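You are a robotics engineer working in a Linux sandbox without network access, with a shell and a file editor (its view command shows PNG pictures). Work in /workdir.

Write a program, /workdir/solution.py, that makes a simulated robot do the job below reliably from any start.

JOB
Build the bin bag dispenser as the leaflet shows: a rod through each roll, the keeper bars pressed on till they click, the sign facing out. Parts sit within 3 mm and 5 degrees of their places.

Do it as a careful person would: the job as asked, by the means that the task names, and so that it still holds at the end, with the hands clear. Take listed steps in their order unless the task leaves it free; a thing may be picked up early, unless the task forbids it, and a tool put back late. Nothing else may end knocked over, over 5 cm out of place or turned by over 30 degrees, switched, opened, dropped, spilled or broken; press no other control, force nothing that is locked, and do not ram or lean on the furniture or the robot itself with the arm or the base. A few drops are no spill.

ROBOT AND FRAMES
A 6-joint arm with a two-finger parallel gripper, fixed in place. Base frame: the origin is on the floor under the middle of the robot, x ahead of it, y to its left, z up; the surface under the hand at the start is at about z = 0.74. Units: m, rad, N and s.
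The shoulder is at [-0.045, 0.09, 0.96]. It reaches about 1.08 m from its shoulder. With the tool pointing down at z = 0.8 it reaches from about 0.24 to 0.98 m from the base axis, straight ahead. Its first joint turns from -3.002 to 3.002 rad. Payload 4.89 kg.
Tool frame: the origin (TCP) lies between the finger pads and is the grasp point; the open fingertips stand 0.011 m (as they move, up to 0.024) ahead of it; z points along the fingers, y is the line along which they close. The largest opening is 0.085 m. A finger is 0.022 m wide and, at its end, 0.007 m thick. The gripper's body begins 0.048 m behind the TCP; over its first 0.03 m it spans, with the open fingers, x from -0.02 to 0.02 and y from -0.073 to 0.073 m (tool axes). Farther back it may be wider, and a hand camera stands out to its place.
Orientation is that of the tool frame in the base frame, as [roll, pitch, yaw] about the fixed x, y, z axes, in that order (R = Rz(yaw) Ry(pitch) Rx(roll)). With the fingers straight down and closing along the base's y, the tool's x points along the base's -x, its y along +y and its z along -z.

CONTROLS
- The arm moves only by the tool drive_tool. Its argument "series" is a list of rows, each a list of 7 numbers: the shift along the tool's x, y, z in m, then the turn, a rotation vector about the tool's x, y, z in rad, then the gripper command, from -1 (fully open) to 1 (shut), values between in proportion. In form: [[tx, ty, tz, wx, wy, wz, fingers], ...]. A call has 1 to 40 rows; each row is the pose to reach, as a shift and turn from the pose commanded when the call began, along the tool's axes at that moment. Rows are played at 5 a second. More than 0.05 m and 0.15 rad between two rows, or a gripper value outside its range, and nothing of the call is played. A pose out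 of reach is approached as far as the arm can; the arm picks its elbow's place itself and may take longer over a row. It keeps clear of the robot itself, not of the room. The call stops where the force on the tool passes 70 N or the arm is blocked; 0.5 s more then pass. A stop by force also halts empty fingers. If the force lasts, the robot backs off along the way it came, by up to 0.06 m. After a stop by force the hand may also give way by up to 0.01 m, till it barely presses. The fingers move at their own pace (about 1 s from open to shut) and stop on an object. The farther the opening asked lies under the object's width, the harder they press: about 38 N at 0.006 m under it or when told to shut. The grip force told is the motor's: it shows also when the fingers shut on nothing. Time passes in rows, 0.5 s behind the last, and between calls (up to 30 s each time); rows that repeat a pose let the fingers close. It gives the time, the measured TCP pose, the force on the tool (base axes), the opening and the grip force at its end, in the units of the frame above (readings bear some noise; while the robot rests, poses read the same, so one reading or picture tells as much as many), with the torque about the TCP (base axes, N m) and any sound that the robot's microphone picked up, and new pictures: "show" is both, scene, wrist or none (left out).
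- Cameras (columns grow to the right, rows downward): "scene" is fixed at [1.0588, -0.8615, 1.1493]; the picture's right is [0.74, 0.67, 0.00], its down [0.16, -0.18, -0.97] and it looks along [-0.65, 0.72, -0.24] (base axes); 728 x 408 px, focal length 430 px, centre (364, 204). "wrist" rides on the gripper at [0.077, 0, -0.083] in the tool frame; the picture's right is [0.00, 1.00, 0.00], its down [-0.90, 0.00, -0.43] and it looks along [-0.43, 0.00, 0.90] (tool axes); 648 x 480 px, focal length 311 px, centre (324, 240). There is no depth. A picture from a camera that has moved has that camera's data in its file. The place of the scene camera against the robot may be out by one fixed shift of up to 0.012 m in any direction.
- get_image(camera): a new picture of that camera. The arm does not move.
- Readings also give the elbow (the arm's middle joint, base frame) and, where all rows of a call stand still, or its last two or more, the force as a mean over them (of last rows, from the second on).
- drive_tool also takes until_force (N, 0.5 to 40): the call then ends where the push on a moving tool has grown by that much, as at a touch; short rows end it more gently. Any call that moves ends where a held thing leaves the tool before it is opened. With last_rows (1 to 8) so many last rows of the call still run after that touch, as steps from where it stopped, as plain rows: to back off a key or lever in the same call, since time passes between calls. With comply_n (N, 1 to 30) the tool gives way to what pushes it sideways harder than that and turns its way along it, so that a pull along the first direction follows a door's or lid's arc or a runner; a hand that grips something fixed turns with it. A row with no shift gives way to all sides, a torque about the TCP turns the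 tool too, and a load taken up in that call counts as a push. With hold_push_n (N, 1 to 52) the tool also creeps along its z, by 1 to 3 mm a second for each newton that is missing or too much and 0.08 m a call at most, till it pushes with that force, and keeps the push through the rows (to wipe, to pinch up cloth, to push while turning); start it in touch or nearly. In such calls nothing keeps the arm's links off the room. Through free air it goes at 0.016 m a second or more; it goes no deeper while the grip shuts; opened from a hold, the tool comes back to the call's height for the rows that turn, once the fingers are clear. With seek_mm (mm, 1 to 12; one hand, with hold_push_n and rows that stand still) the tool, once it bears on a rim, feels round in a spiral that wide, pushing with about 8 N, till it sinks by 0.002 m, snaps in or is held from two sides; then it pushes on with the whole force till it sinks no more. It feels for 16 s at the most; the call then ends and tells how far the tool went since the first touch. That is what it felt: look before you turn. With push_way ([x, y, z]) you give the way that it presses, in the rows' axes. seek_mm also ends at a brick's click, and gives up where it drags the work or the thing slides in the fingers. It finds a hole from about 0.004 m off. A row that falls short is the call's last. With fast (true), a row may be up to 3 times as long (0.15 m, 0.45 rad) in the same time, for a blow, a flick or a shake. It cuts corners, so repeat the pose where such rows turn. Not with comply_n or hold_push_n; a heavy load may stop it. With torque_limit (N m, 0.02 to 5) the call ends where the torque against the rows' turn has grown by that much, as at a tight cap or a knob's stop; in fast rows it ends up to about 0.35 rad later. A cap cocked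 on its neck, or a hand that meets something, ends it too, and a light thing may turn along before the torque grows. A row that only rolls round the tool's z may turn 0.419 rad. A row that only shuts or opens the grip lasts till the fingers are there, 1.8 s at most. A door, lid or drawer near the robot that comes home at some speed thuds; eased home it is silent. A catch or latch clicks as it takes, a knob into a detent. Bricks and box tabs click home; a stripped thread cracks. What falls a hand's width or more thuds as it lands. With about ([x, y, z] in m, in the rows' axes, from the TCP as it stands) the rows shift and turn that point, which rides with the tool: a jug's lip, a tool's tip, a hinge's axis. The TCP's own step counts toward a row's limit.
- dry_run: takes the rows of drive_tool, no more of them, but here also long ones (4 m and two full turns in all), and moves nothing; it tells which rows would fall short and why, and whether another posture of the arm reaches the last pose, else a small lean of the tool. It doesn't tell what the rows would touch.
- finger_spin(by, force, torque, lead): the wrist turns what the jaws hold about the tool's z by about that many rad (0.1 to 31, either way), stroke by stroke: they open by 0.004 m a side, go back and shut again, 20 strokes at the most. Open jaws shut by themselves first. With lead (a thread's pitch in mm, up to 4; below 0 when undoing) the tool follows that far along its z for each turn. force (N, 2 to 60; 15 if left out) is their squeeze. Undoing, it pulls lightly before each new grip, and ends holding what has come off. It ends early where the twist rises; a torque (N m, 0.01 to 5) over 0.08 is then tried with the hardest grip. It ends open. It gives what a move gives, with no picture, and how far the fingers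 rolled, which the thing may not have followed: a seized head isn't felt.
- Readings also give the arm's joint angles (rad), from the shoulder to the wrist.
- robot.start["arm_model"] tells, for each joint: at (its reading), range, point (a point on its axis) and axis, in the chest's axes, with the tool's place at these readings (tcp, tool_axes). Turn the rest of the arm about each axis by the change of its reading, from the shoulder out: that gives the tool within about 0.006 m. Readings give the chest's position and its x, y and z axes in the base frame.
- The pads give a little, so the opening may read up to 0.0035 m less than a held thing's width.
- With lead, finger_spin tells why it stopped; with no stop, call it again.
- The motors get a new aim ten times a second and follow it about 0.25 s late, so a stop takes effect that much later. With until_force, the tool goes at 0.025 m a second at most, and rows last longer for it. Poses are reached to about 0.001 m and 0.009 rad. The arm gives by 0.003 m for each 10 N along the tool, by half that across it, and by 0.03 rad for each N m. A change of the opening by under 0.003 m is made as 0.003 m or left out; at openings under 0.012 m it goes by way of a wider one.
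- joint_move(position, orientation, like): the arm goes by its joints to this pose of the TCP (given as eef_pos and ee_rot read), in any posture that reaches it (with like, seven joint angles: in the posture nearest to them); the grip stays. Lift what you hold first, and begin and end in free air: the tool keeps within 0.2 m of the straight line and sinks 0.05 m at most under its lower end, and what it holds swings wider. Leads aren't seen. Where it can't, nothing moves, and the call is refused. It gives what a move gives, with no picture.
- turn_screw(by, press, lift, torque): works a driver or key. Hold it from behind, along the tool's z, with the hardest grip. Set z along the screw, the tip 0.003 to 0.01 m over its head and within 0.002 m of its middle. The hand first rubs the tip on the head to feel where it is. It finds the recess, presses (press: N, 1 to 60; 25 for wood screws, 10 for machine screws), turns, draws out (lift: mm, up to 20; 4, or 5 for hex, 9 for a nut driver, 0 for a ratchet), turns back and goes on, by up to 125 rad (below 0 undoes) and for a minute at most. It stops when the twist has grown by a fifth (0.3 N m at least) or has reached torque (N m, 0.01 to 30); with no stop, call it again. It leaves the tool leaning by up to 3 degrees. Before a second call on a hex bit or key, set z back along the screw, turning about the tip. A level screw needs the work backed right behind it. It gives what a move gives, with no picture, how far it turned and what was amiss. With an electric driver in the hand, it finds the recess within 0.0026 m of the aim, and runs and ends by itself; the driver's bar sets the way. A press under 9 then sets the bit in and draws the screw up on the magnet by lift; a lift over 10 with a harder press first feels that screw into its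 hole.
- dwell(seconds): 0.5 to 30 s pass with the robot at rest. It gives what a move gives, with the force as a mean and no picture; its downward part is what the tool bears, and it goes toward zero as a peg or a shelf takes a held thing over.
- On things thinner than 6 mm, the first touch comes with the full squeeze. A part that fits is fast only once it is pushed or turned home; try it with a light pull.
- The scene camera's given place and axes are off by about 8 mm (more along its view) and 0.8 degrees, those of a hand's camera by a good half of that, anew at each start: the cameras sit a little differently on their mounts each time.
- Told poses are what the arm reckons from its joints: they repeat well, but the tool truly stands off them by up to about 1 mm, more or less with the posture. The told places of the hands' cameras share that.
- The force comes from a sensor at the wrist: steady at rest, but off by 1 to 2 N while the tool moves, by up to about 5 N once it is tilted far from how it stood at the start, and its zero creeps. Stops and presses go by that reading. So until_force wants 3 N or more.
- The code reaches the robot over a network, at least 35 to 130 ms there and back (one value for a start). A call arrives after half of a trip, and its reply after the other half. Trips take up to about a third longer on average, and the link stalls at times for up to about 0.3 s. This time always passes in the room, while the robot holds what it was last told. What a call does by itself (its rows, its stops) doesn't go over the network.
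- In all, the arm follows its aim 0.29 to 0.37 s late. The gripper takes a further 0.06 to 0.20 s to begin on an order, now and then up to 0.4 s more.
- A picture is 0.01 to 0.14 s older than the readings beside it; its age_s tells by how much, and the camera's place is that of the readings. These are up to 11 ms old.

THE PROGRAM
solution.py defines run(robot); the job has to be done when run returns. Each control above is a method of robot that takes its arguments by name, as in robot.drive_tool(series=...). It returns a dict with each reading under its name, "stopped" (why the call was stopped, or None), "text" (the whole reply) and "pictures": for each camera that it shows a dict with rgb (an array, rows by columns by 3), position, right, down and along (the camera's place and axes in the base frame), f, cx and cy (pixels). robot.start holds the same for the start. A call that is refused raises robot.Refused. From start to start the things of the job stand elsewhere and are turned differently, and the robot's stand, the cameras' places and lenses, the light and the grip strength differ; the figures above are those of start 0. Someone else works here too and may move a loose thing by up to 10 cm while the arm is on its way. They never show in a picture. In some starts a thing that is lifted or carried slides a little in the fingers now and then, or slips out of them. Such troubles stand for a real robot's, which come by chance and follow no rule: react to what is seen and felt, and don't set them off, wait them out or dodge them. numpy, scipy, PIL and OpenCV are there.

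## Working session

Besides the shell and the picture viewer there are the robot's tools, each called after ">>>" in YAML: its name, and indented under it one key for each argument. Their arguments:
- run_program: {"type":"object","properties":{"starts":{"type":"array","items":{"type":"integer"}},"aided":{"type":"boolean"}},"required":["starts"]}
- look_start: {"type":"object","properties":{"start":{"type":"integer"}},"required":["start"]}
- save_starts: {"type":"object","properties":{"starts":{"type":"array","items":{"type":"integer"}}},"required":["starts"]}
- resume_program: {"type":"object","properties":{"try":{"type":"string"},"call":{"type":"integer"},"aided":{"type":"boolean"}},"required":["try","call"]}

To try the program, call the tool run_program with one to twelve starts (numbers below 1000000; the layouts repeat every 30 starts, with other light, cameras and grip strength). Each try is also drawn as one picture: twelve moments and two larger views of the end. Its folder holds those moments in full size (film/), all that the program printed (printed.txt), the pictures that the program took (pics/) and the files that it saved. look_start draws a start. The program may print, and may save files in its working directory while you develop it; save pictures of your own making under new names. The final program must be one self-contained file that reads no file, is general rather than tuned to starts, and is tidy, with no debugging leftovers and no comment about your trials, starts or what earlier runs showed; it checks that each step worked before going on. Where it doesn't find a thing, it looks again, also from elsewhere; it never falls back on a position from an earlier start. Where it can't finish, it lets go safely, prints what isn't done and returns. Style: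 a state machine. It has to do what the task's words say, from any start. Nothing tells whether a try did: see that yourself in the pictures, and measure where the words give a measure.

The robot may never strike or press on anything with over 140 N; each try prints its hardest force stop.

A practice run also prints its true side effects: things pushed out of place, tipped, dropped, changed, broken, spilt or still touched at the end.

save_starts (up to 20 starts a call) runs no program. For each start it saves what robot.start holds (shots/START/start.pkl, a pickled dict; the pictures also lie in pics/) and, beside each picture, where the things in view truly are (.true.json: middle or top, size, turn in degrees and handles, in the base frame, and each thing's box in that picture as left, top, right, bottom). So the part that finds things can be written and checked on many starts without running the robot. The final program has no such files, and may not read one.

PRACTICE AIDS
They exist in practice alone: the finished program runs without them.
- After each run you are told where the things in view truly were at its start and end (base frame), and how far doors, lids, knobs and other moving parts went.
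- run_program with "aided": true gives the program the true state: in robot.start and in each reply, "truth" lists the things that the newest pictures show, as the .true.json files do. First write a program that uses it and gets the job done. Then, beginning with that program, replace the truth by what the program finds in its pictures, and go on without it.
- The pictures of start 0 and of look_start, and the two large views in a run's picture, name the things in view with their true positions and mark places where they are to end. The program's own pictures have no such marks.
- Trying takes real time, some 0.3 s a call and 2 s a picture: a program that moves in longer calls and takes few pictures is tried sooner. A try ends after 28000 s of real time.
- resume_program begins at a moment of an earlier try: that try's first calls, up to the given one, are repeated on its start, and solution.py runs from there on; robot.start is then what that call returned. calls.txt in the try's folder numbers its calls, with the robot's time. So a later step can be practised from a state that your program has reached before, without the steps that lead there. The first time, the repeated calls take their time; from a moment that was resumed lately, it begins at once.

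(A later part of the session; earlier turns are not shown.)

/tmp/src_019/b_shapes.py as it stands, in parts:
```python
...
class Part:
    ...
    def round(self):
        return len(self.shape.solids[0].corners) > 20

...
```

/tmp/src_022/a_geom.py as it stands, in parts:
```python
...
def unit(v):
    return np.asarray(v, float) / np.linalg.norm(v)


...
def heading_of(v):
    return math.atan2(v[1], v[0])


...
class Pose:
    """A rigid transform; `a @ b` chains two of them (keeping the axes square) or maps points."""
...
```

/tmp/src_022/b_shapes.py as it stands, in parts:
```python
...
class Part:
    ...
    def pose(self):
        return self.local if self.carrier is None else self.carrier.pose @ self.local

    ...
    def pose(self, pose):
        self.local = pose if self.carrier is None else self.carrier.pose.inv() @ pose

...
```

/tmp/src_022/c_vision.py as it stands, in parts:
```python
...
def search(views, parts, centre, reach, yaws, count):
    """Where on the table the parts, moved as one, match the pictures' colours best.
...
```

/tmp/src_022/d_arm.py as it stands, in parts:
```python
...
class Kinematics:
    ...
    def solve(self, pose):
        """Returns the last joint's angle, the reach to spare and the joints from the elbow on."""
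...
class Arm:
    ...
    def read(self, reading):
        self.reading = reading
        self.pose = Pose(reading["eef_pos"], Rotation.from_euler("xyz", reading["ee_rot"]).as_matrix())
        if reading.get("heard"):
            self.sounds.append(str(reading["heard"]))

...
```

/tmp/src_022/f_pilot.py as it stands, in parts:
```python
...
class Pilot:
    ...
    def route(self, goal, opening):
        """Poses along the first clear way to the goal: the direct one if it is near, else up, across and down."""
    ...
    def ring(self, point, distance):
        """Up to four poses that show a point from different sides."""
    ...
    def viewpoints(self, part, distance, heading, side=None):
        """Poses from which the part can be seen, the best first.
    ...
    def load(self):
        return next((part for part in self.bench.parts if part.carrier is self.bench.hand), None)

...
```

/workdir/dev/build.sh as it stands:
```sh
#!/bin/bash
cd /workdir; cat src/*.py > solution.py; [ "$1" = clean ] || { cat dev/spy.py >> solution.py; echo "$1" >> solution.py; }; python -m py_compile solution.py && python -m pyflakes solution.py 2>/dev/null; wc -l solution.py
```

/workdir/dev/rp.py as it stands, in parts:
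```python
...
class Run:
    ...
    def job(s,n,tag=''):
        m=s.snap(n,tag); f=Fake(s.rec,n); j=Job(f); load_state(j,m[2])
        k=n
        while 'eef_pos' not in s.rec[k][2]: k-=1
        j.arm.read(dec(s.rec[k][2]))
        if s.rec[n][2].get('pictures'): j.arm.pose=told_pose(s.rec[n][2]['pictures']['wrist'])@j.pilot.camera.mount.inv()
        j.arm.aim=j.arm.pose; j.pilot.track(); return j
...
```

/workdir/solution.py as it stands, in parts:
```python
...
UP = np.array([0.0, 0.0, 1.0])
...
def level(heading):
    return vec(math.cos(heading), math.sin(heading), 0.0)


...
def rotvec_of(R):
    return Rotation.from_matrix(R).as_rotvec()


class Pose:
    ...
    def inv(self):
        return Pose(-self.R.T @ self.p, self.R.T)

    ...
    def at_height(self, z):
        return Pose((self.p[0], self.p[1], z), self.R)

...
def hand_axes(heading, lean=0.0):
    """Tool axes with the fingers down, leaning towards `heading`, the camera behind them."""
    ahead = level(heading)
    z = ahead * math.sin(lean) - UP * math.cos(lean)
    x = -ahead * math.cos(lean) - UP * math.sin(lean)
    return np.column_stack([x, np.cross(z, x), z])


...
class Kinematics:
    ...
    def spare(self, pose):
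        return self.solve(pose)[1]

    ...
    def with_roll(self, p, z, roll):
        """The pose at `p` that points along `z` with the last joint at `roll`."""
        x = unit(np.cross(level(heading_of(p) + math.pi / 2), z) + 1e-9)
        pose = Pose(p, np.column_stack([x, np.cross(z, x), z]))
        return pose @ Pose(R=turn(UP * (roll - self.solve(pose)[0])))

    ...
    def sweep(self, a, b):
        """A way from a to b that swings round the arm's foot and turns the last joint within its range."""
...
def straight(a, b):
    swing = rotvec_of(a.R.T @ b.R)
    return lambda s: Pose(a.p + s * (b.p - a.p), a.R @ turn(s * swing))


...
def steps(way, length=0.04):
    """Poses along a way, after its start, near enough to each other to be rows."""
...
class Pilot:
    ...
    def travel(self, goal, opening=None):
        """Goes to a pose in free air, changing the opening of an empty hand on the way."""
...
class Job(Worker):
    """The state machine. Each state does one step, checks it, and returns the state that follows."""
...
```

View /workdir/v/a.png

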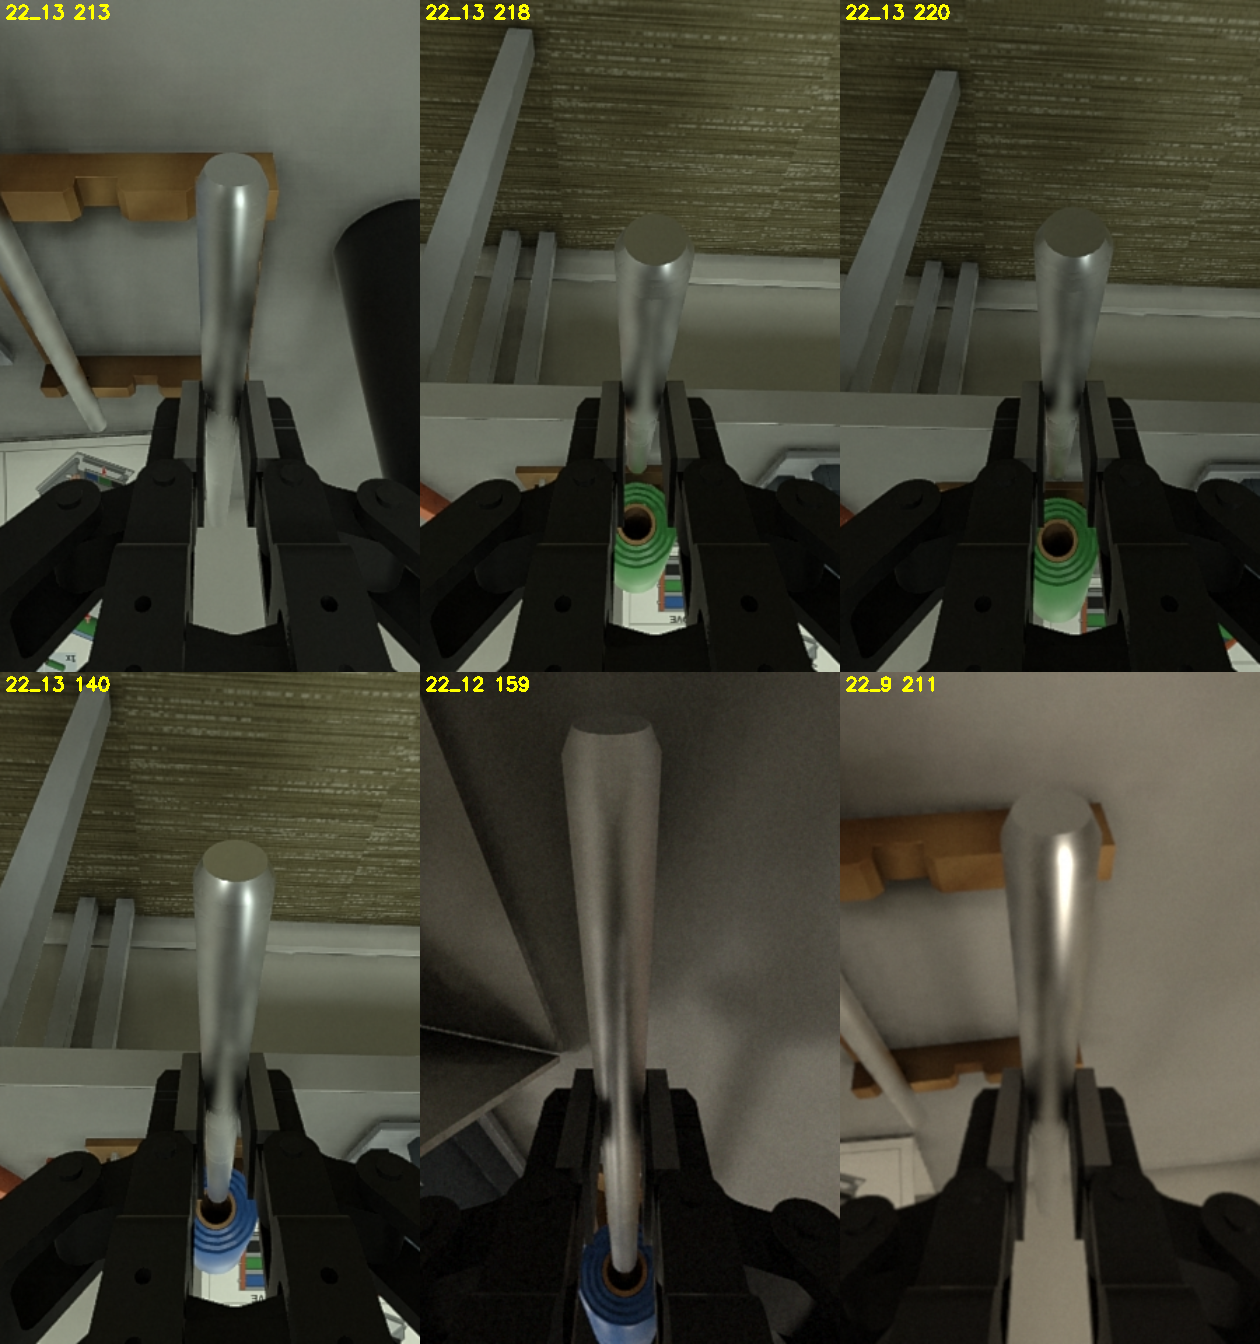

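```bash
cd /workdir; cat > dev/stat.py <<'E'
"""dev/stat.py RUN.. : error statistics from logs"""
import sys,re,glob,numpy as np
E={}
for r in sys.argv[1:]:
    for f in sorted(glob.glob(f'/workdir/runs/{int(r):03d}_start*/log.txt')):
        for l in open(f):
            m=re.match(r'\s+(seen|one|load)#(\d+) ([a-z ]+?) (True|\d).*err \[(.*)\]',l)
            if m: E.setdefault((m[1],m[3].split()[-1]),[]).append([float(x) for x in m[5].split(',')])
            m=re.match(r'\s+glint#\d+ (\S+) at.*err \[(.*)\]',l)
            if m: E.setdefault(('glint','none' if m[1]=='None' else 'ok'),[]).append([0,float(m[2].split(',')[1])+(0 if m[1]=='None' else float(m[1])),0])
for k,v in sorted(E.items()): v=np.array(v); print(k,len(v),'mean',v.mean(0).round(1),'sd',v.std(0).round(1),'p95',np.percentile(abs(v),95,axis=0).round(1),'max',abs(v).max(0).round(1))
E
python dev/stat.py 19 22; for f in runs/022_start*/log.txt runs/019_start*/log.txt; do echo -n "${f:5:11} "; grep -P 'load#\d+ rod' $f | sed -E 's/.*rod [0-9/]+ \[[^,]*, [^,]*, ([^]]*)\] pitch ([^ ]*) slope ([^ ]*) err \[[^,]*, ([^,]*), ([^]]*)\] tilt (.*)/z\1 s\3 t\6/' | awk '{printf "%s ", (NR%3==1? "| "$1:$2" "$3)}'; echo; done
```

```text
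('glint', 'none') 10 mean [0.  2.2 0. ] sd [0.  3.6 0. ] p95 [0.  8.7 0. ] max [0.  8.7 0. ]
('glint', 'ok') 65 mean [0. 0. 0.] sd [0.  1.1 0. ] p95 [0.  1.8 0. ] max [0.  4.4 0. ]
('load', 'bar') 51 mean [-0.   0.1 -1.6] sd [0.5 0.6 0.9] p95 [1.  1.2 2.8] max [1.4 1.7 4.2]
('load', 'plate') 117 mean [0.1 0.1 0.4] sd [0.5 0.4 0.5] p95 [0.8 0.8 1.2] max [1.4 1.7 1.5]
('load', 'rod') 95 mean [-0.   0.3  0.7] sd [0.5 2.7 2.1] p95 [0.9 8.  3. ] max [ 1.7 11.4 16.8]
('load', 'roll') 181 mean [ 0.1 -0.6  1.3] sd [0.9 0.8 1.3] p95 [1.8 1.7 2.6] max [ 3.3  4.2 10.2]
('load', 'sign') 53 mean [-0.  -0.   1.2] sd [0.5 0.7 2.2] p95 [1.  1.4 6.6] max [1.4 1.7 8.1]
('one', 'bar') 18 mean [0.1 0.2 0.7] sd [0.5 0.6 0.5] p95 [1.  1.1 1.2] max [1.1 1.1 1.2]
('one', 'base') 211 mean [ 0.1 -0.   0.5] sd [0.7 0.7 0.5] p95 [1.4 1.4 1. ] max [1.9 2.8 1.5]
('one', 'rack') 128 mean [-0.1 -0.   0.5] sd [0.7 0.6 0.5] p95 [1.3 1.1 1. ] max [2.7 1.9 1.5]
('one', 'rest') 30 mean [-0.6  0.2  0.5] sd [0.5 0.7 0.6] p95 [1.4 1.5 1.3] max [1.6 1.6 1.5]
('one', 'rod') 6 mean [-0.2  1.2  2.1] sd [0.3 2.9 2. ] p95 [0.7 5.4 5.4] max [0.8 6.1 6.3]
('one', 'roll') 33 mean [ 0.3 -0.4 -0. ] sd [0.6 0.5 0.6] p95 [1.1 1.  1.2] max [1.5 1.5 1.3]
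('seen', 'bar') 30 mean [-0.2  0.1  0.5] sd [0.6 0.6 0.5] p95 [1.  1.  1.2] max [1.4 1.1 1.2]
('seen', 'base') 164 mean [0.1 0.  0.4] sd [0.7 0.8 0.5] p95 [1.3 1.4 1. ] max [3.6 2.8 1.5]
('seen', 'plate') 77 mean [-2.3  2.4  2.6] sd [7.3 7.1 6.3] p95 [23.7 23.3 21.1] max [23.8 24.4 21.2]
('seen', 'rack') 167 mean [-0.  -0.   0.5] sd [0.6 0.6 0.5] p95 [1.3 1.2 1.3] max [1.8 1.9 1.5]
('seen', 'rest') 30 mean [-0.2  0.3  0.5] sd [0.5 0.6 0.6] p95 [1.  1.2 1.3] max [1.  1.7 1.5]
('seen', 'rod') 28 mean [-0.2  0.4  0.7] sd [0.6 1.4 0.6] p95 [1.1 1.9 1.3] max [1.7 5.  1.4]
('seen', 'roll') 170 mean [ 0.  -0.2  0.1] sd [0.6 0.6 0.7] p95 [1.1 1.3 1.3] max [1.7 2.  3.4]
('seen', 'sign') 28 mean [-2.3 -2.4  0.6] sd [4.1 6.6 0.7] p95 [11.  17.3  2. ] max [12.3 27.4  2.9]
022_start12 | z31.8 s-0.2 t90 s0.1 t90 | z30.4 s0.3 t90 s0.2 t90 
022_start13 | z31.8 s-1.4 t91 s0.2 t90 | z41.2 s4.8 t101 s-2.7 t104 | z51.2 s-3.0 t103 s0.3 t112 
022_start14 | z32.2 s-2.6 t93 s-0.0 t90 | z41.1 s0.3 t90 s0.2 t90 | z41.9 s-0.2 t90 s0.2 t90 
022_start15 | z34.7 s0.1 t90 s0.1 t90 | z34.7 s0.6 t91 s-0.0 t90 | z36.0 s-2.0 t92 s-0.0 t90 
022_start16 | z32.0 s-0.1 t90 s-0.1 t90 | z41.5 s0.3 t90 s0.2 t90 | z45.5 s3.1 t86 s-0.3 t89 
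022_start17 | z32.9 s0.2 t90 s0.1 t90 | z32.4 s-0.7 t91 s0.1 t90 | z32.1 s-0.0 t90 s-0.1 t90 
022_start8/ | z30.9 s-2.6 t92 s0.1 t90 | z39.8 s0.2 t90 s0.2 t90 | z36.0 s-0.1 t90 s-0.2 t90 
022_start9/ | z31.9 s0.4 t90 s0.1 t90 | z36.4 s0.2 t90 s-0.6 t90 | z36.2 s0.1 t90 
019_start0/ 
019_start3/ | z32.5 s0.3 t90 s0.2 t90 | z36.3 s-3.5 t94 s-0.1 t90 | z35.4 s-0.3 t91 s0.1 t90 
019_start6/ | z32.0 s0.2 t90 s0.2 t90 | z36.3 s-0.6 t91 s0.1 t90 | z43.2 s-0.6 t91 s-0.1 t90 
019_start7/ | z31.8 s0.4 t90 s-0.1 t90 | z41.2 s-4.9 t95 s-1.4 t92 | z43.9 s-0.1 t90 s-0.2 t90 
```

```bash
cd /workdir; python - <<'E'
exec(open('dev/rp.py').read())
a=Run('22_12'); j=a.job(99)
st=a.rec[0][2]; print(st['chest position'], [ (m['point'],m['axis'],m['at']) for m in st['arm_model']['joints']] if 'joints' in st['arm_model'] else st['arm_model'])
for n in (100,217,276):
    l=a.rec[n][2]; p=Pose(l['eef_pos'],Rotation.from_euler('xyz',l['ee_rot']).as_matrix()); r,s,J=j.pilot.kinematics.solve(p); print(n,l['elbow'],round(r,2),round(s,3),J.round(3).tolist(),p.R[:,2].round(2),(p@(0.09,0,-0.1)).round(3))
E
ls runs/022_start12/film | head -20; grep -l "would meet" runs/*/log.txt
```

```text
[-0.0, -0.0002, 0.9598] {'at': [0.46234, -0.03473, 0.0, 1.98723, 1.94831, 1.56975, 0.46583], 'range': [[-2.96706, 2.96706], [-1.65806, 1.95477], [0.0, 0.0], [0.03491, 2.86234], [-1.15192, 4.76475], [-2.96706, 2.96706], [-3.05433, 3.05433]], 'point': [[0.06, 0.0, 0.0], [-0.0016, 0.1235, 0.0], [-0.0016, 0.1235, 0.0], [0.0437, -0.0003, 0.4247], [0.3693, 0.162, 0.2788], [0.3126, 0.2756, 0.2788], [0.4017, 0.3202, 0.1783]], 'axis': [[0.0, 0.0, 1.0], [-0.4461, 0.895, 0.0], [0.0, 0.0, 0.0], [-0.4461, 0.895, 0.0], [0.4461, -0.895, 0.0], [-0.895, -0.4461, 0.0041], [-0.0041, -0.0009, -1.0]], 'slides': [False, False, False, False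, False, False, False], 'tcp': [0.4011, 0.32, 0.0363], 'tool_axes': [[-1.0, 0.0034, 0.0041], [0.0034, 1.0, -0.0009], [-0.0041, -0.0009, -1.0]]}
100 [-0.0669, 0.169, 1.329] -1.52 0.074 [[-0.073, 0.164, 1.329], [0.157, -0.12, 1.186], [0.261, -0.036, 1.186], [0.303, -0.087, 1.111], [0.3, -0.038, 1.076]] [-0.05  0.81 -0.58] [0.212 0.005 1.004]
217 [-0.063, 0.165, 1.3321] -1.52 0.077 [[-0.069, 0.161, 1.332], [0.158, -0.122, 1.182], [0.262, -0.039, 1.182], [0.304, -0.09, 1.107], [0.3, -0.042, 1.072]] [-0.06  0.81 -0.58] [0.212 0.002 1.   ]
276 [-0.0659, 0.1672, 1.33] -1.52 0.074 [[-0.073, 0.163, 1.329], [0.157, -0.12, 1.184], [0.261, -0.035, 1.184], [0.303, -0.087, 1.109], [0.3, -0.038, 1.074]] [-0.05  0.81 -0.59] [0.212 0.005 1.002]
00_0s.png
01_22s.png
02_80s.png
03_107s.png
04_138s.png
05_179s.png
06_230s.png
07_298s.png
08_383s.png
09_482s.png
10_603s.png
11_731s.png
runs/007_start0/log.txt
runs/022_start12/log.txt
```

View /workdir/start0/pics/000_scene.png

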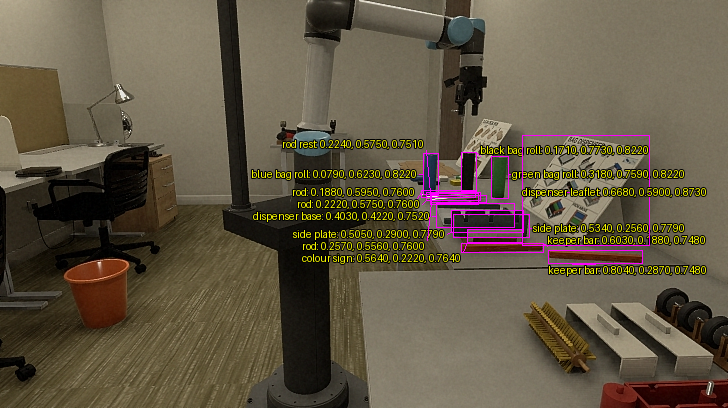

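```bash
cd /workdir; cat src/*.py > solution.py; cat >> solution.py <<'E'

import pickle
def run(robot):
    j=Job(robot); kin=j.pilot.kinematics; rng=np.random.default_rng(0); out=[]
    home=Pose((0.45,0.25,1.15),hand_axes(0.5,0)); j.pilot.travel(home)
    here=j.arm.aim
    while len(out)<500:
        az=rng.uniform(-0.6,1.9); p=level(az)*rng.uniform(0.15,0.5)+UP*rng.uniform(0.78,1.12)
        lean=rng.uniform(0,1.1); d=rng.uniform(-np.pi,np.pi); z=level(d)*np.sin(lean)-UP*np.cos(lean)
        goal=kin.with_roll(p,z,rng.uniform(-2.9,2.9))
        if kin.spare(goal)<0: continue
        top=goal.at_height(1.15)
        if kin.spare(top)<0: continue
        poses=steps(kin.sweep(here,top),0.05)[1::2][:22]+[top]+[straight(top,goal)(s) for s in np.linspace(0,1,17)[1:]]
        if min(kin.spare(q) for q in poses)<0: continue
        rows=[[*q.p.tolist(),*rotvec_of(q.R).tolist(),-1] for q in (here.inv()@p for p in poses)]
        try: r=robot.dry_run(series=rows)
        except robot.Refused as e: r={'text':'refused '+str(e)}
        out.append(([(q.p,q.R) for q in poses],{k:v for k,v in r.items() if k!='pictures'}))
    pickle.dump(out,open('dry.pkl','wb'))
E
python -m py_compile solution.py
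```

```text
(no output)
```

>>> run_program:
  starts: [12]
  aided: true

```text
start 12: the program ran to its end; ended at 47 s after 501 calls; force stops 0; side effects: none; picture: runs/023_start12/film.png
truly, at the start (base frame, m): dispenser base middle [0.413, 0.445, 0.752], turned -44.0 degrees; side plate middle [0.504, 0.301, 0.779], turned -55.0 degrees; side plate middle [0.53, 0.264, 0.779], turned -55.0 degrees; rod middle [0.207, 0.583, 0.76], turned -54.0 degrees; black bag roll middle [0.165, 0.69, 0.822], turned 53.0 degrees; rod middle [0.231, 0.55, 0.76], turned -54.0 degrees; green bag roll middle [0.12, 0.61, 0.822], turned 14.0 degrees; rod middle [0.254, 0.518, 0.76], turned -54.0 degrees; blue bag roll middle [0.012, 0.668, 0.822], turned -149.0 degrees; colour sign middle [0.556, 0.228, 0.764], turned -145.0 degrees; keeper bar middle [0.633, 0.216, 0.748], turned -45.0 degrees; keeper bar middle [0.758, 0.28, 0.748], turned -48.0 degrees; plate rack middle [0.53, 0.264, 0.75], turned -55.0 degrees; rod rest middle [0.232, 0.549, 0.751], turned 36.0 degrees; dispenser leaflet middle [0.565, 0.642, 0.873], turned -45.0 degrees
truly, at the end (base frame, m): dispenser base middle [0.413, 0.445, 0.752], turned -44.0 degrees; side plate middle [0.504, 0.301, 0.779], turned -55.0 degrees; side plate middle [0.53, 0.264, 0.779], turned -55.0 degrees; rod middle [0.207, 0.583, 0.76], turned -54.0 degrees; black bag roll middle [0.165, 0.69, 0.822], turned 53.0 degrees; rod middle [0.231, 0.55, 0.76], turned -54.0 degrees; green bag roll middle [0.12, 0.61, 0.822], turned 14.0 degrees; rod middle [0.254, 0.518, 0.76], turned -54.0 degrees; blue bag roll middle [0.012, 0.668, 0.822], turned -149.0 degrees; colour sign middle [0.556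, 0.228, 0.764], turned -145.0 degrees; keeper bar middle [0.633, 0.216, 0.748], turned -45.0 degrees; keeper bar middle [0.758, 0.28, 0.748], turned -48.0 degrees; plate rack middle [0.53, 0.264, 0.75], turned -55.0 degrees
```

```bash
cd /workdir; dev/build.sh >/dev/null; python - <<'E'
import pickle,re,collections
d=pickle.load(open('runs/023_start12/dry.pkl','rb'))
print(d[0][1]); 
c=collections.Counter(re.sub(r'[\d.]+','#',r['text'])[:130] for _,r in d)
for k,v in c.most_common(8): print(v,k)
print(next(r for _,r in d if 'body' in r['text']))
E
```

```text
{'stopped': None, 'text': 'every row is in reach', 'every row is in reach': '', 'truth': [{'name': 'dispenser base', 'centre': [0.413, 0.445, 0.752], 'size': [0.224, 0.248, 0.024], 'yaw': -44.0, 'tilt': 0, 'foot_top_z': [0.74, 0.764]}, {'name': 'side plate', 'centre': [0.504, 0.301, 0.779], 'size': [0.006, 0.21, 0.066], 'yaw': -55.0, 'tilt': 0, 'foot_top_z': [0.746, 0.812]}, {'name': 'side plate', 'centre': [0.53, 0.264, 0.779], 'size': [0.006, 0.21, 0.066], 'yaw': -55.0, 'tilt': 0, 'foot_top_z': [0.746, 0.812]}, {'name': 'rod', 'centre': [0.207, 0.583, 0.76], 'size': [0.012, 0.012, 0.236], 'yaw': -54.0, 'tilt': 90, 'foot_top_z': [0.753, 0.767]}, {'name': 'black bag roll', 'centre': [0.165, 0.69, 0.822], 'size': [0.052, 0.052, 0.164], 'yaw': 53.0, 'tilt': 0, 'foot_top_z': [0.74, 0.904]}, {'name': 'rod', 'centre': [0.231, 0.55, 0.76], 'size': [0.012, 0.012, 0.236], 'yaw': -54.0, 'tilt': 90, 'foot_top_z': [0.753, 0.767]}, {'name': 'green bag roll', 'centre': [0.12, 0.61, 0.822], 'size': [0.052, 0.052, 0.164], 'yaw': 14.0, 'tilt': 0, 'foot_top_z': [0.74, 0.904]}, {'name': 'rod', 'centre': [0.254, 0.518, 0.76], 'size': [0.012, 0.012, 0.236], 'yaw': -54.0, 'tilt': 90, 'foot_top_z': [0.753, 0.767]}, {'name': 'blue bag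 roll', 'centre': [0.012, 0.668, 0.822], 'size': [0.052, 0.052, 0.164], 'yaw': -149.0, 'tilt': 0, 'foot_top_z': [0.74, 0.904]}, {'name': 'colour sign', 'centre': [0.556, 0.228, 0.764], 'size': [0.15, 0.004, 0.036], 'yaw': -145.0, 'tilt': 0, 'foot_top_z': [0.746, 0.782]}, {'name': 'keeper bar', 'centre': [0.633, 0.216, 0.748], 'size': [0.016, 0.219, 0.017], 'yaw': -45.0, 'tilt': 0, 'foot_top_z': [0.74, 0.757]}, {'name': 'keeper bar', 'centre': [0.758, 0.28, 0.748], 'size': [0.016, 0.219, 0.017], 'yaw': -48.0, 'tilt': 0, 'foot_top_z': [0.74, 0.757]}, {'name': 'plate rack', 'centre': [0.53, 0.264, 0.75], 'size': [0.126, 0.17, 0.02], 'yaw': -55.0, 'tilt': 0, 'foot_top_z': [0.74, 0.76]}]}
409 every row is in reach
13 would fall short: row #, #, #, #, #, #, #, #, #, #, #, #, #, #, #, #, #, # (row #: joint # at its end (# is at the shoulder); shor
11 would fall short: row #, #, #, #, #, #, #, #, #, #, #, #, #, #, #, #, #, #, # (row #: joint # at its end (# is at the shoulder); s
8 would fall short: row #, #, #, #, #, #, #, #, #, #, #, #, #, #, #, #, #, #, # (row #: the arm would meet the robot's body; short b
7 would fall short: row #, #, #, #, #, #, #, #, #, #, #, #, #, #, #, #, #, #, #, # (row #: joint # at its end (# is at the shoulder)
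5 would fall short: row #, #, #, #, #, #, #, #, #, #, #, #, #, #, #, #, #, # (row #: the arm would meet the robot's body; short by #
4 would fall short: row #, #, #, #, #, #, #, #, #, #, #, #, #, #, #, #, #, #, #, #, # (row #: joint # at its end (# is at the should
4 would fall short: row #, #, #, #, #, #, #, #, #, #, #, #, #, #, #, #, # (row #: the arm would meet the robot's body; short by # m 
{'stopped': None, 'text': "would fall short: row 5, 6, 7, 8, 9, 10, 11, 12, 13, 14, 15, 16, 17, 18, 19, 20, 21, 22, 23, 24 (row 5: the arm would meet the robot's body; short by 0.043 m and 0.087 rad; no clear posture reaches the last pose from here; it does with the tool turned by [0.105, 0.227, 0.087] rad about the base axes)", 'would fall short': "row 5, 6, 7, 8, 9, 10, 11, 12, 13, 14, 15, 16, 17, 18, 19, 20, 21, 22, 23, 24 (row 5: the arm would meet the robot's body; short by 0.043 m and 0.087 rad; no clear posture reaches the last pose from here; it does with the tool turned by [0.105, 0.227, 0.087] rad about the base axes)", 'truth': [{'name': 'dispenser base', 'centre': [0.413, 0.445, 0.752], 'size': [0.224, 0.248, 0.024], 'yaw': -44.0, 'tilt': 0, 'foot_top_z': [0.74, 0.764]}, {'name': 'side plate', 'centre': [0.504, 0.301, 0.779], 'size': [0.006, 0.21, 0.066], 'yaw': -55.0, 'tilt': 0, 'foot_top_z': [0.746, 0.812]}, {'name': 'side plate', 'centre': [0.53, 0.264, 0.779], 'size': [0.006, 0.21, 0.066], 'yaw': -55.0, 'tilt': 0, 'foot_top_z': [0.746, 0.812]}, {'name': 'rod', 'centre': [0.207, 0.583, 0.76], 'size': [0.012, 0.012, 0.236], 'yaw': -54.0, 'tilt': 90, 'foot_top_z': [0.753, 0.767]}, {'name': 'black bag roll', 'centre': [0.165, 0.69, 0.822], 'size': [0.052, 0.052, 0.164], 'yaw': 53.0, 'tilt': 0, 'foot_top_z': [0.74, 0.904]}, {'name': 'rod', 'centre': [0.231, 0.55, 0.76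], 'size': [0.012, 0.012, 0.236], 'yaw': -54.0, 'tilt': 90, 'foot_top_z': [0.753, 0.767]}, {'name': 'green bag roll', 'centre': [0.12, 0.61, 0.822], 'size': [0.052, 0.052, 0.164], 'yaw': 14.0, 'tilt': 0, 'foot_top_z': [0.74, 0.904]}, {'name': 'rod', 'centre': [0.254, 0.518, 0.76], 'size': [0.012, 0.012, 0.236], 'yaw': -54.0, 'tilt': 90, 'foot_top_z': [0.753, 0.767]}, {'name': 'blue bag roll', 'centre': [0.012, 0.668, 0.822], 'size': [0.052, 0.052, 0.164], 'yaw': -149.0, 'tilt': 0, 'foot_top_z': [0.74, 0.904]}, {'name': 'colour sign', 'centre': [0.556, 0.228, 0.764], 'size': [0.15, 0.004, 0.036], 'yaw': -145.0, 'tilt': 0, 'foot_top_z': [0.746, 0.782]}, {'name': 'keeper bar', 'centre': [0.633, 0.216, 0.748], 'size': [0.016, 0.219, 0.017], 'yaw': -45.0, 'tilt': 0, 'foot_top_z': [0.74, 0.757]}, {'name': 'keeper bar', 'centre': [0.758, 0.28, 0.748], 'size': [0.016, 0.219, 0.017], 'yaw': -48.0, 'tilt': 0, 'foot_top_z': [0.74, 0.757]}, {'name': 'plate rack', 'centre': [0.53, 0.264, 0.75], 'size': [0.126, 0.17, 0.02], 'yaw': -55.0, 'tilt': 0, 'foot_top_z': [0.74, 0.76]}]}
```

```bash
cd /workdir; cat > dev/dry.py <<'E'
exec(open('dev/rp.py').read())
import re,collections
d=pickle.load(open('runs/023_start12/dry.pkl','rb')); kin=Run('22_12').job(99).pilot.kinematics
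OK=[];BAD=[]
for poses,r in d:
    P=[Pose(*q) for q in poses]; m=re.search(r'\(row (\d+): ([^;]*);',r['text'])
    if not m: OK+=P[-17:]; continue
    k=int(m[1])-1; OK+=P[max(0,len(P)-17):k]; BAD.append((m[2],P[k],k-(len(P)-17)))
def feat(q):
    roll,s,J=kin.solve(q); z=q.R[:,2]; w=J[3]-kin.origin
    swing = heading_of(w) - math.asin(min(1.0, kin.SIDE / max(math.hypot(*w[:2]), 1e-6))); out=level(swing); side=level(swing+np.pi/2)
    link=unit(np.cross(z,side)); fore=unit(J[1]-J[0])
    j4=math.atan2(np.cross(fore,link)@side,fore@link)
    pts=np.array([q.p,q@(0.08,0,-0.1),q@(0,0,-0.1),J[3],J[2]])-kin.origin
    return j4,np.hypot(pts[:,0],pts[:,1]),pts[:,2],math.hypot(*w[:2])
E
python - <<'E'
exec(open('dev/dry.py').read())
print(collections.Counter(b[0] for b in BAD))
for why,q,k in BAD:
    if 'body' in why and k>0: f=feat(q); print(k,round(f[0],2),f[1].round(3),f[2].round(2))
print([ (why[:8],k,round(feat(q)[0],2),round(feat(q)[3],2)) for why,q,k in BAD if 'body' not in why][:30])
F=[feat(q) for q in OK]; print(np.percentile([f[0] for f in F],[0,1,50,99,100]).round(2)); print(np.percentile([f[1] for f in F],[0,1,5],axis=0).round(3))
E
```

```text
Counter({"the arm would meet the robot's body": 46, 'joint 6 at its end (1 is at the shoulder)': 43, "the arm can't take that pose from this posture": 2})
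16 0.18 [0.223 0.21  0.239 0.275 0.202] [-0.01  0.05  0.08  0.2   0.24]
3 1.07 [0.171 0.084 0.163 0.213 0.17 ] [0.15 0.22 0.21 0.29 0.37]
3 0.34 [0.337 0.425 0.364 0.403 0.314] [0.17 0.25 0.26 0.4  0.43]
15 -0.69 [0.381 0.368 0.382 0.416 0.324] [-0.01 -0.03  0.04  0.11  0.13]
7 0.67 [0.138 0.237 0.167 0.229 0.17 ] [0.08 0.16 0.16 0.28 0.34]
16 -0.62 [0.158 0.192 0.193 0.243 0.172] [-0.16 -0.06 -0.07  0.06  0.09]
5 0.75 [0.215 0.189 0.21  0.244 0.188] [0.09 0.22 0.16 0.26 0.33]
12 0.54 [0.1   0.14  0.182 0.298 0.243] [0.04 0.16 0.1  0.18 0.26]
9 0.56 [0.094 0.219 0.173 0.286 0.229] [0.05 0.05 0.11 0.19 0.27]
13 0.68 [0.219 0.219 0.225 0.274 0.217] [0.08 0.08 0.14 0.23 0.31]
6 0.57 [0.138 0.139 0.183 0.258 0.195] [0.06 0.18 0.13 0.25 0.31]
12 0.56 [0.149 0.268 0.222 0.338 0.293] [0.02 0.01 0.07 0.14 0.23]
15 -1.7 [0.331 0.276 0.26  0.189 0.158] [0.1  0.21 0.14 0.21 0.12]
4 0.87 [0.171 0.103 0.175 0.223 0.171] [0.11 0.22 0.18 0.29 0.36]
6 0.62 [0.196 0.136 0.206 0.253 0.193] [0.06 0.13 0.14 0.24 0.31]
16 -1.35 [0.287 0.326 0.277 0.263 0.185] [-0.17 -0.06 -0.07  0.07  0.06]
13 0.58 [0.103 0.133 0.171 0.271 0.212] [0.05 0.15 0.12 0.22 0.29]
9 0.77 [0.176 0.132 0.196 0.261 0.207] [0.1  0.21 0.16 0.25 0.33]
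[('joint 6 ', -1, 0.02, 0.41), ('joint 6 ', -1, -0.41, 0.33), ('joint 6 ', -3, 0.87, 0.48), ('joint 6 ', -3, 0.84, 0.27), ('joint 6 ', -4, 0.82, 0.45), ('joint 6 ', -1, 0.07, 0.32), ('joint 6 ', -1, 0.43, 0.44), ('joint 6 ', 0, -0.66, 0.29), ('joint 6 ', -1, 0.65, 0.51), ('joint 6 ', -2, 0.31, 0.5), ('joint 6 ', -4, 0.11, 0.28), ('joint 6 ', -4, 0.51, 0.32), ('joint 6 ', -1, 0.5, 0.45), ('joint 6 ', -7, 0.79, 0.29), ('joint 6 ', -6, 0.21, 0.38), ('joint 6 ', 0, 0.77, 0.36), ('joint 6 ', -2, -0.21, 0.37), ('joint 6 ', 0, 0.93, 0.44), ('the arm ', -2, 1.06, 0.3), ('joint 6 ', -1, 0.26, 0.25), ('joint 6 ', -3, 0.32, 0.55), ('joint 6 ', -3, 0.85, 0.61), ('joint 6 ', -1, 0.18, 0.4), ('joint 6 ', -1, 0.79, 0.27), ('joint 6 ', -2, 0.08, 0.51), ('joint 6 ', -5, 0.59, 0.36), ('joint 6 ', -2, 0.12, 0.37), ('joint 6 ', -2, 0.59, 0.49), ('joint 6 ', -4, 0.25, 0.54), ('joint 6 ', -5, 0.87, 0.38)]
[-2.05 -1.28  0.21  0.98  1.16]
[[0.094 0.084 0.163 0.189 0.156]
 [0.124 0.145 0.18  0.224 0.159]
 [0.176 0.2   0.227 0.252 0.185]]
```

```bash
cd /workdir; python - <<'E'
exec(open('dev/dry.py').read())
print([round(kin.solve(q)[0],2) for why,q,k in BAD if 'joint 6' in why])
def seg(P,a,b):
    t=((P-a)@(b-a)/((b-a)@(b-a))).clip(0,1); return np.linalg.norm(P-a-t[:,None]*(b-a),axis=1)
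def f2(q):
    roll,s,J=kin.solve(q); w=J[3]-kin.origin
    swing = heading_of(w) - math.asin(min(1.0, kin.SIDE / max(math.hypot(*w[:2]), 1e-6))); side=level(swing+np.pi/2)
    H=q@np.array([(0,0.05,0),(0,-0.05,0),(0.09,0,-0.1),(0,0.05,-0.08),(0,-0.05,-0.08),(0,0,-0.17)])
    o=kin.origin
    return np.array([seg(H,o-UP*0.3,o+UP*0.05).min(),seg(H,o+side*0.138,J[0]+side*0.138).min(),seg(H,J[0],J[1]).min(),seg(J[2:4],o+side*0.138,J[0]+side*0.138).min(),seg(J[1:4],o-UP*0.3,o+UP*0.05).min(),roll,s,q.R[:,2]@side])
for why,q,k in BAD:
    if 'body' in why: print(k,f2(q).round(2).tolist(),end='; ')
F=np.array([f2(q) for q in OK]); print(); print(np.percentile(F,[0,0.5,2,5],axis=0).round(3))
E
```

```text
[2.37, 2.87, 2.2, 1.3, 2.06, 2.29, 2.41, 1.98, 1.49, -2.21, 1.82, 1.72, 1.8, 1.45, 1.8, 1.52, 2.52, 1.72, 2.58, -2.15, -2.14, 1.79, 2.62, -2.34, 1.66, 2.27, 2.34, -2.14, 2.01, -1.81, -2.24, 2.31, 2.24, 2.13, 2.0, 1.72, 2.26, 2.39, -2.67, 2.4, 2.23, 1.83, 2.17]
-3 [0.35, 0.38, 0.16, 0.38, 0.46, 1.12, 0.03, -0.38]; -1 [0.37, 0.27, 0.14, 0.39, 0.59, -1.84, 0.14, -0.32]; -2 [0.34, 0.33, 0.11, 0.37, 0.44, 1.08, 0.04, -0.7]; -2 [0.36, 0.4, 0.14, 0.37, 0.43, 1.4, 0.03, -0.57]; -2 [0.43, 0.43, 0.07, 0.36, 0.42, -0.74, 0.07, -0.71]; 16 [0.19, 0.09, 0.19, 0.26, 0.25, -1.9, 0.07, 0.2]; 3 [0.17, 0.08, 0.16, 0.32, 0.32, -1.31, 0.03, 0.14]; -2 [0.32, 0.26, 0.18, 0.39, 0.55, -2.43, 0.07, -0.01]; -2 [0.43, 0.43, 0.18, 0.37, 0.43, 0.97, 0.01, -0.06]; -2 [0.32, 0.3, 0.14, 0.39, 0.49, -0.25, 0.04, -0.27]; -1 [0.34, 0.33, 0.18, 0.39, 0.49, 0.35, 0.03, -0.13]; 3 [0.33, 0.3, 0.18, 0.38, 0.47, 2.02, 0.02, -0.0]; 15 [0.33, 0.36, 0.09, 0.28, 0.3, 1.49, 0.06, -0.86]; -1 [0.3, 0.25, 0.18, 0.39, 0.53, -2.41, 0.07, -0.03]; 7 [0.15, 0.08, 0.18, 0.3, 0.3, 1.65, 0.02, -0.02]; 16 [0.11, 0.14, 0.17, 0.13, 0.12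, -1.88, 0.01, -0.2]; 5 [0.17, 0.08, 0.2, 0.31, 0.31, 0.03, 0.05, 0.32]; 12 [0.1, 0.1, 0.11, 0.29, 0.29, -0.54, 0.02, -0.4]; -2 [0.39, 0.41, 0.16, 0.36, 0.42, 1.57, 0.02, -0.39]; 9 [0.09, 0.1, 0.16, 0.29, 0.29, 2.42, 0.03, -0.4]; 13 [0.18, 0.09, 0.2, 0.3, 0.31, -2.54, 0.06, 0.3]; 0 [0.34, 0.32, 0.14, 0.39, 0.49, -0.68, 0.03, -0.22]; -1 [0.41, 0.41, 0.17, 0.38, 0.45, 2.05, 0.02, -0.22]; 0 [0.25, 0.27, 0.09, 0.38, 0.47, -0.17, 0.06, -0.62]; -2 [0.36, 0.34, 0.14, 0.39, 0.5, -0.2, 0.06, -0.34]; 6 [0.1, 0.09, 0.17, 0.29, 0.29, -0.06, 0.06, -0.07]; 12 [0.13, 0.09, 0.18, 0.3, 0.32, 2.69, 0.03, -0.1]; 0 [0.32, 0.32, 0.14, 0.38, 0.47, 0.28, 0.04, -0.57]; -1 [0.39, 0.38, 0.17, 0.39, 0.51, -1.79, 0.07, -0.23]; 0 [0.39, 0.36, 0.17, 0.39, 0.49, -0.55, 0.03, -0.02]; 15 [0.25, 0.26, 0.16, 0.14, 0.11, -2.69, 0.0, -0.38]; -1 [0.39, 0.42, 0.13, 0.35, 0.38, 1.43, 0.01, -0.67]; -5 [0.27, 0.28, 0.14, 0.38, 0.47, -1.44, 0.02, -0.34]; -1 [0.41, 0.38, 0.18, 0.38, 0.47, 0.52, 0.03, -0.07]; 4 [0.15, 0.08, 0.16, 0.32, 0.32, -0.84, 0.03, 0.15]; -3 [0.45, 0.44, 0.17, 0.36, 0.41, 1.88, 0.02, -0.25]; 6 [0.15, 0.09, 0.19, 0.29, 0.29, -1.42, 0.06, 0.22]; -1 [0.32, 0.34, 0.14, 0.38, 0.48, -1.96, 0.06, -0.53]; -2 [0.42, 0.37, 0.18, 0.39, 0.49, 0.33, 0.04, 0.0]; -1 [0.39, 0.39, 0.18, 0.39, 0.48, 1.01, 0.04, 0.0]; 16 [0.24, 0.24, 0.18, 0.13, 0.13, -2.62, 0.0, -0.06]; -2 [0.43, 0.44, 0.11, 0.36, 0.42, -1.37, 0.04, -0.58]; 13 [0.1, 0.08, 0.14, 0.29, 0.29, -1.17, 0.08, -0.24]; 9 [0.14, 0.09, 0.16, 0.31, 0.32, -0.57, 0.08, 0.15]; -1 [0.39, 0.36, 0.14, 0.38, 0.47, 0.47, 0.05, -0.54]; -4 [0.37, 0.34, 0.16, 0.38, 0.47, 0.05, 0.02, -0.36]; 
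[[ 9.300e-02  8.400e-02  6.700e-02  1.390e-01  1.140e-01 -2.898e+00
   0.000e+00 -8.660e-01]
 [ 1.170e-01  1.030e-01  8.800e-02  1.650e-01  1.520e-01 -2.892e+00
   1.000e-03 -8.600e-01]
 [ 1.450e-01  1.230e-01  9.600e-02  2.090e-01  1.970e-01 -2.807e+00
   7.000e-03 -7.550e-01]
 [ 1.730e-01  1.460e-01  1.070e-01  2.530e-01  2.460e-01 -2.616e+00
   1.500e-02 -6.250e-01]]
```

```bash
cd /workdir; python - <<'E'
exec(open('dev/dry.py').read())
def f3(q):
    roll,s,J=kin.solve(q); w=J[3]-kin.origin
    swing = heading_of(w) - math.asin(min(1.0, kin.SIDE / max(math.hypot(*w[:2]), 1e-6))); side=level(swing+np.pi/2); out=level(swing)
    e=J[0]-kin.origin; f=unit(J[1]-J[0])
    return np.array([swing,math.atan2(e@out,e[2]),math.acos(unit(e)@f),feat(q)[0],roll,q.R[:,2]@side])
A=np.array([f3(q) for why,q,k in BAD if 'body' in why and k<=0]); B=np.array([f3(q) for why,q,k in BAD if 'body' not in why]); F=np.array([f3(q) for q in OK])
np.set_printoptions(suppress=True,linewidth=200)
for X in (A,B,F): print(np.percentile(X,[0,10,50,90,100],axis=0).round(2).T.tolist())
for poses,r in d[:60]:
    if 'short' in r['text']: print(len(poses),re.sub(r'(, \d+)+','..',r['text'])[:150])
E
```

```text
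[[1.23, 1.31, 1.47, 1.65, 1.82], [-0.31, -0.29, -0.24, -0.11, 0.22], [1.42, 1.65, 1.8, 1.97, 2.06], [-0.58, -0.54, 0.2, 0.79, 1.0], [-2.43, -1.88, 0.17, 1.47, 2.05], [-0.71, -0.63, -0.33, -0.02, 0.0]]
[[-1.91, -1.06, -0.53, 1.46, 1.69], [-0.68, -0.58, -0.32, 0.05, 0.33], [1.18, 1.54, 1.85, 1.99, 2.24], [-0.66, -0.25, 0.32, 0.86, 1.06], [-2.67, -2.15, 1.83, 2.41, 2.87], [-0.78, -0.55, -0.04, 0.39, 0.57]]
[[-2.02, -0.91, -0.08, 1.39, 2.01], [-0.82, -0.58, -0.14, 0.23, 0.74], [0.78, 1.59, 1.96, 2.33, 2.78], [-2.05, -0.48, 0.21, 0.77, 1.16], [-2.9, -2.28, -0.21, 2.03, 2.89], [-0.87, -0.53, -0.06, 0.42, 0.8]]
29 would fall short: row 12.. (row 12: joint 6 at its end (1 is at the shoulder); short by 0.004 m and 0.82 rad; another posture of the arm reaches the l
29 would fall short: row 12.. (row 12: joint 6 at its end (1 is at the shoulder); short by 0.002 m and 0.297 rad; another posture of the arm reaches the 
24 would fall short: row 5.. (row 5: the arm would meet the robot's body; short by 0.043 m and 0.087 rad; no clear posture reaches the last pose from her
29 would fall short: row 12 (row 12: the arm would meet the robot's body; short by 0.022 m and 3.857 rad; another posture of the arm reaches the last pos
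23 would fall short: row 5.. (row 5: the arm would meet the robot's body; short by 0.038 m and 0.157 rad; no clear posture reaches the last pose from her
23 would fall short: row 5.. (row 5: the arm would meet the robot's body; short by 0.065 m and 0.192 rad; another posture of the arm reaches the last pos
26 would fall short: row 8.. (row 8: the arm would meet the robot's body; short by 0.069 m and 0.227 rad; no clear posture reaches the last pose from her
32 would fall short: row 13.. (row 13: joint 6 at its end (1 is at the shoulder); short by 0.007 m and 1.326 rad; another posture of the arm reaches the 
21 would fall short: row 21 (row 21: the arm would meet the robot's body; short by 0.013 m and 0.0 rad; no clear posture reaches the last pose from here;
25 would fall short: row 12.. (row 12: the arm would meet the robot's body; short by 0.008 m and 0.0 rad; no clear posture reaches the last pose from her
30 would fall short: row 12 (row 12: the arm would meet the robot's body; short by 0.024 m and 4.625 rad; another posture of the arm reaches the last pos
```

```bash
cd /workdir; ls runs/022_start8; ALL=1 dev/lg 22_8 399 408 | cut -c1-140; python - <<'E'
exec(open('dev/rp.py').read())
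a=Run('22_8'); j=a.job(401,'== SIGN'); b=j.bench; s=b.sign
print(j.arm.pose.p, j.pilot.kinematics.spare(j.arm.pose))
print('viewpoints',len(j.pilot.viewpoints(s,0.3,heading_of(s.pose.R[:,0]),-s.pose.R[:,0])))
for q in j.pilot.ring(s.centre,0.4): print(q.p.round(2),q.R[:,2].round(2),round(j.pilot.kinematics.spare(q),3),j.pilot.route(q,0.085) is not None)
# weights
import collections
W=collections.defaultdict(list)
for r in ('22_9','22_15','22_16','22_17'):
    a=Run(r)
    for n,tag,m in a.models:
        if tag=='load':
            k=n
            while 'ft_force' not in a.rec[k][2]: k-=1
            held=[i for i,p in enumerate(m['parts']) if p[2]==1][0]; rod=any(p[2]==held for p in m['parts'])
            W[([b.table,b.hand]+b.parts)[held].name.split()[-1]+'+rod'*rod].append(a.rec[k][2]['ft_force'][2])
        if tag=='== THREAD': 
            k=n
            while 'ft_force' not in a.rec[k][2]: k-=1
            W['none'].append(a.rec[k][2]['ft_force'][2])
print({k:(len(v),np.mean(v).round(2),np.std(v).round(2)) for k,v in W.items()})
E
```

```text
calls.txt
film
film.png
log.txt
pics
printed.txt
rec.pkl
solution.py
    .400 t=815.0 36r  [0.4892, 0.3632, 1.0501] F[0.0, 0.0, -0.1] o=0.0847
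  find#401 base True 72/93/71 [0.424 0.314 0.751]
== SIGN 401 t 815.0 cpu 128
!! the sign is not where it was
    .402 t=826.4 14r  [0.299, 0.3101, 1.0631] F[2.4, 0.5, 0.5] o=0.0847
!! there is no clear way for the hand
    .404 t=827.9 3r  [0.2991, 0.3099, 1.0641] F[2.4, 0.7, 0.4] o=0.0847
!! there is no clear way for the hand
    .406 t=829.6 3r  [0.2991, 0.3099, 1.0641] F[2.6, 0.6, 0.3] o=0.0847
!! there is no clear way for the hand
    .408 t=831.1 3r  [0.2984, 0.3109, 1.0636] F[1.7, 0.5, 1.2] o=0.0847
!! there is no clear way for the hand
[0.48823102 0.36290259 1.05047697] 0.007099376053022077
viewpoints 0
[0.3  0.31 1.06] [ 0.21 -0.27 -0.94] 0.014 True
[0.29 0.2  1.06] [ 0.29  0.19 -0.94] 0.006 False
[0.39 0.15 1.06] [-0.17  0.3  -0.94] 0.05 True
[0.42 0.27 1.06] [-0.29 -0.19 -0.94] 0.007 True
{'plate': (52, np.float64(-0.19), np.float64(1.24)), 'roll': (24, np.float64(-1.94), np.float64(1.09)), 'none': (13, np.float64(-0.34), np.float64(0.48)), 'rod': (35, np.float64(-1.28), np.float64(0.79)), 'roll+rod': (50, np.float64(-2.2), np.float64(0.53)), 'bar': (24, np.float64(-0.48), np.float64(0.51)), 'sign': (37, np.float64(-0.31), np.float64(0.71))}
```

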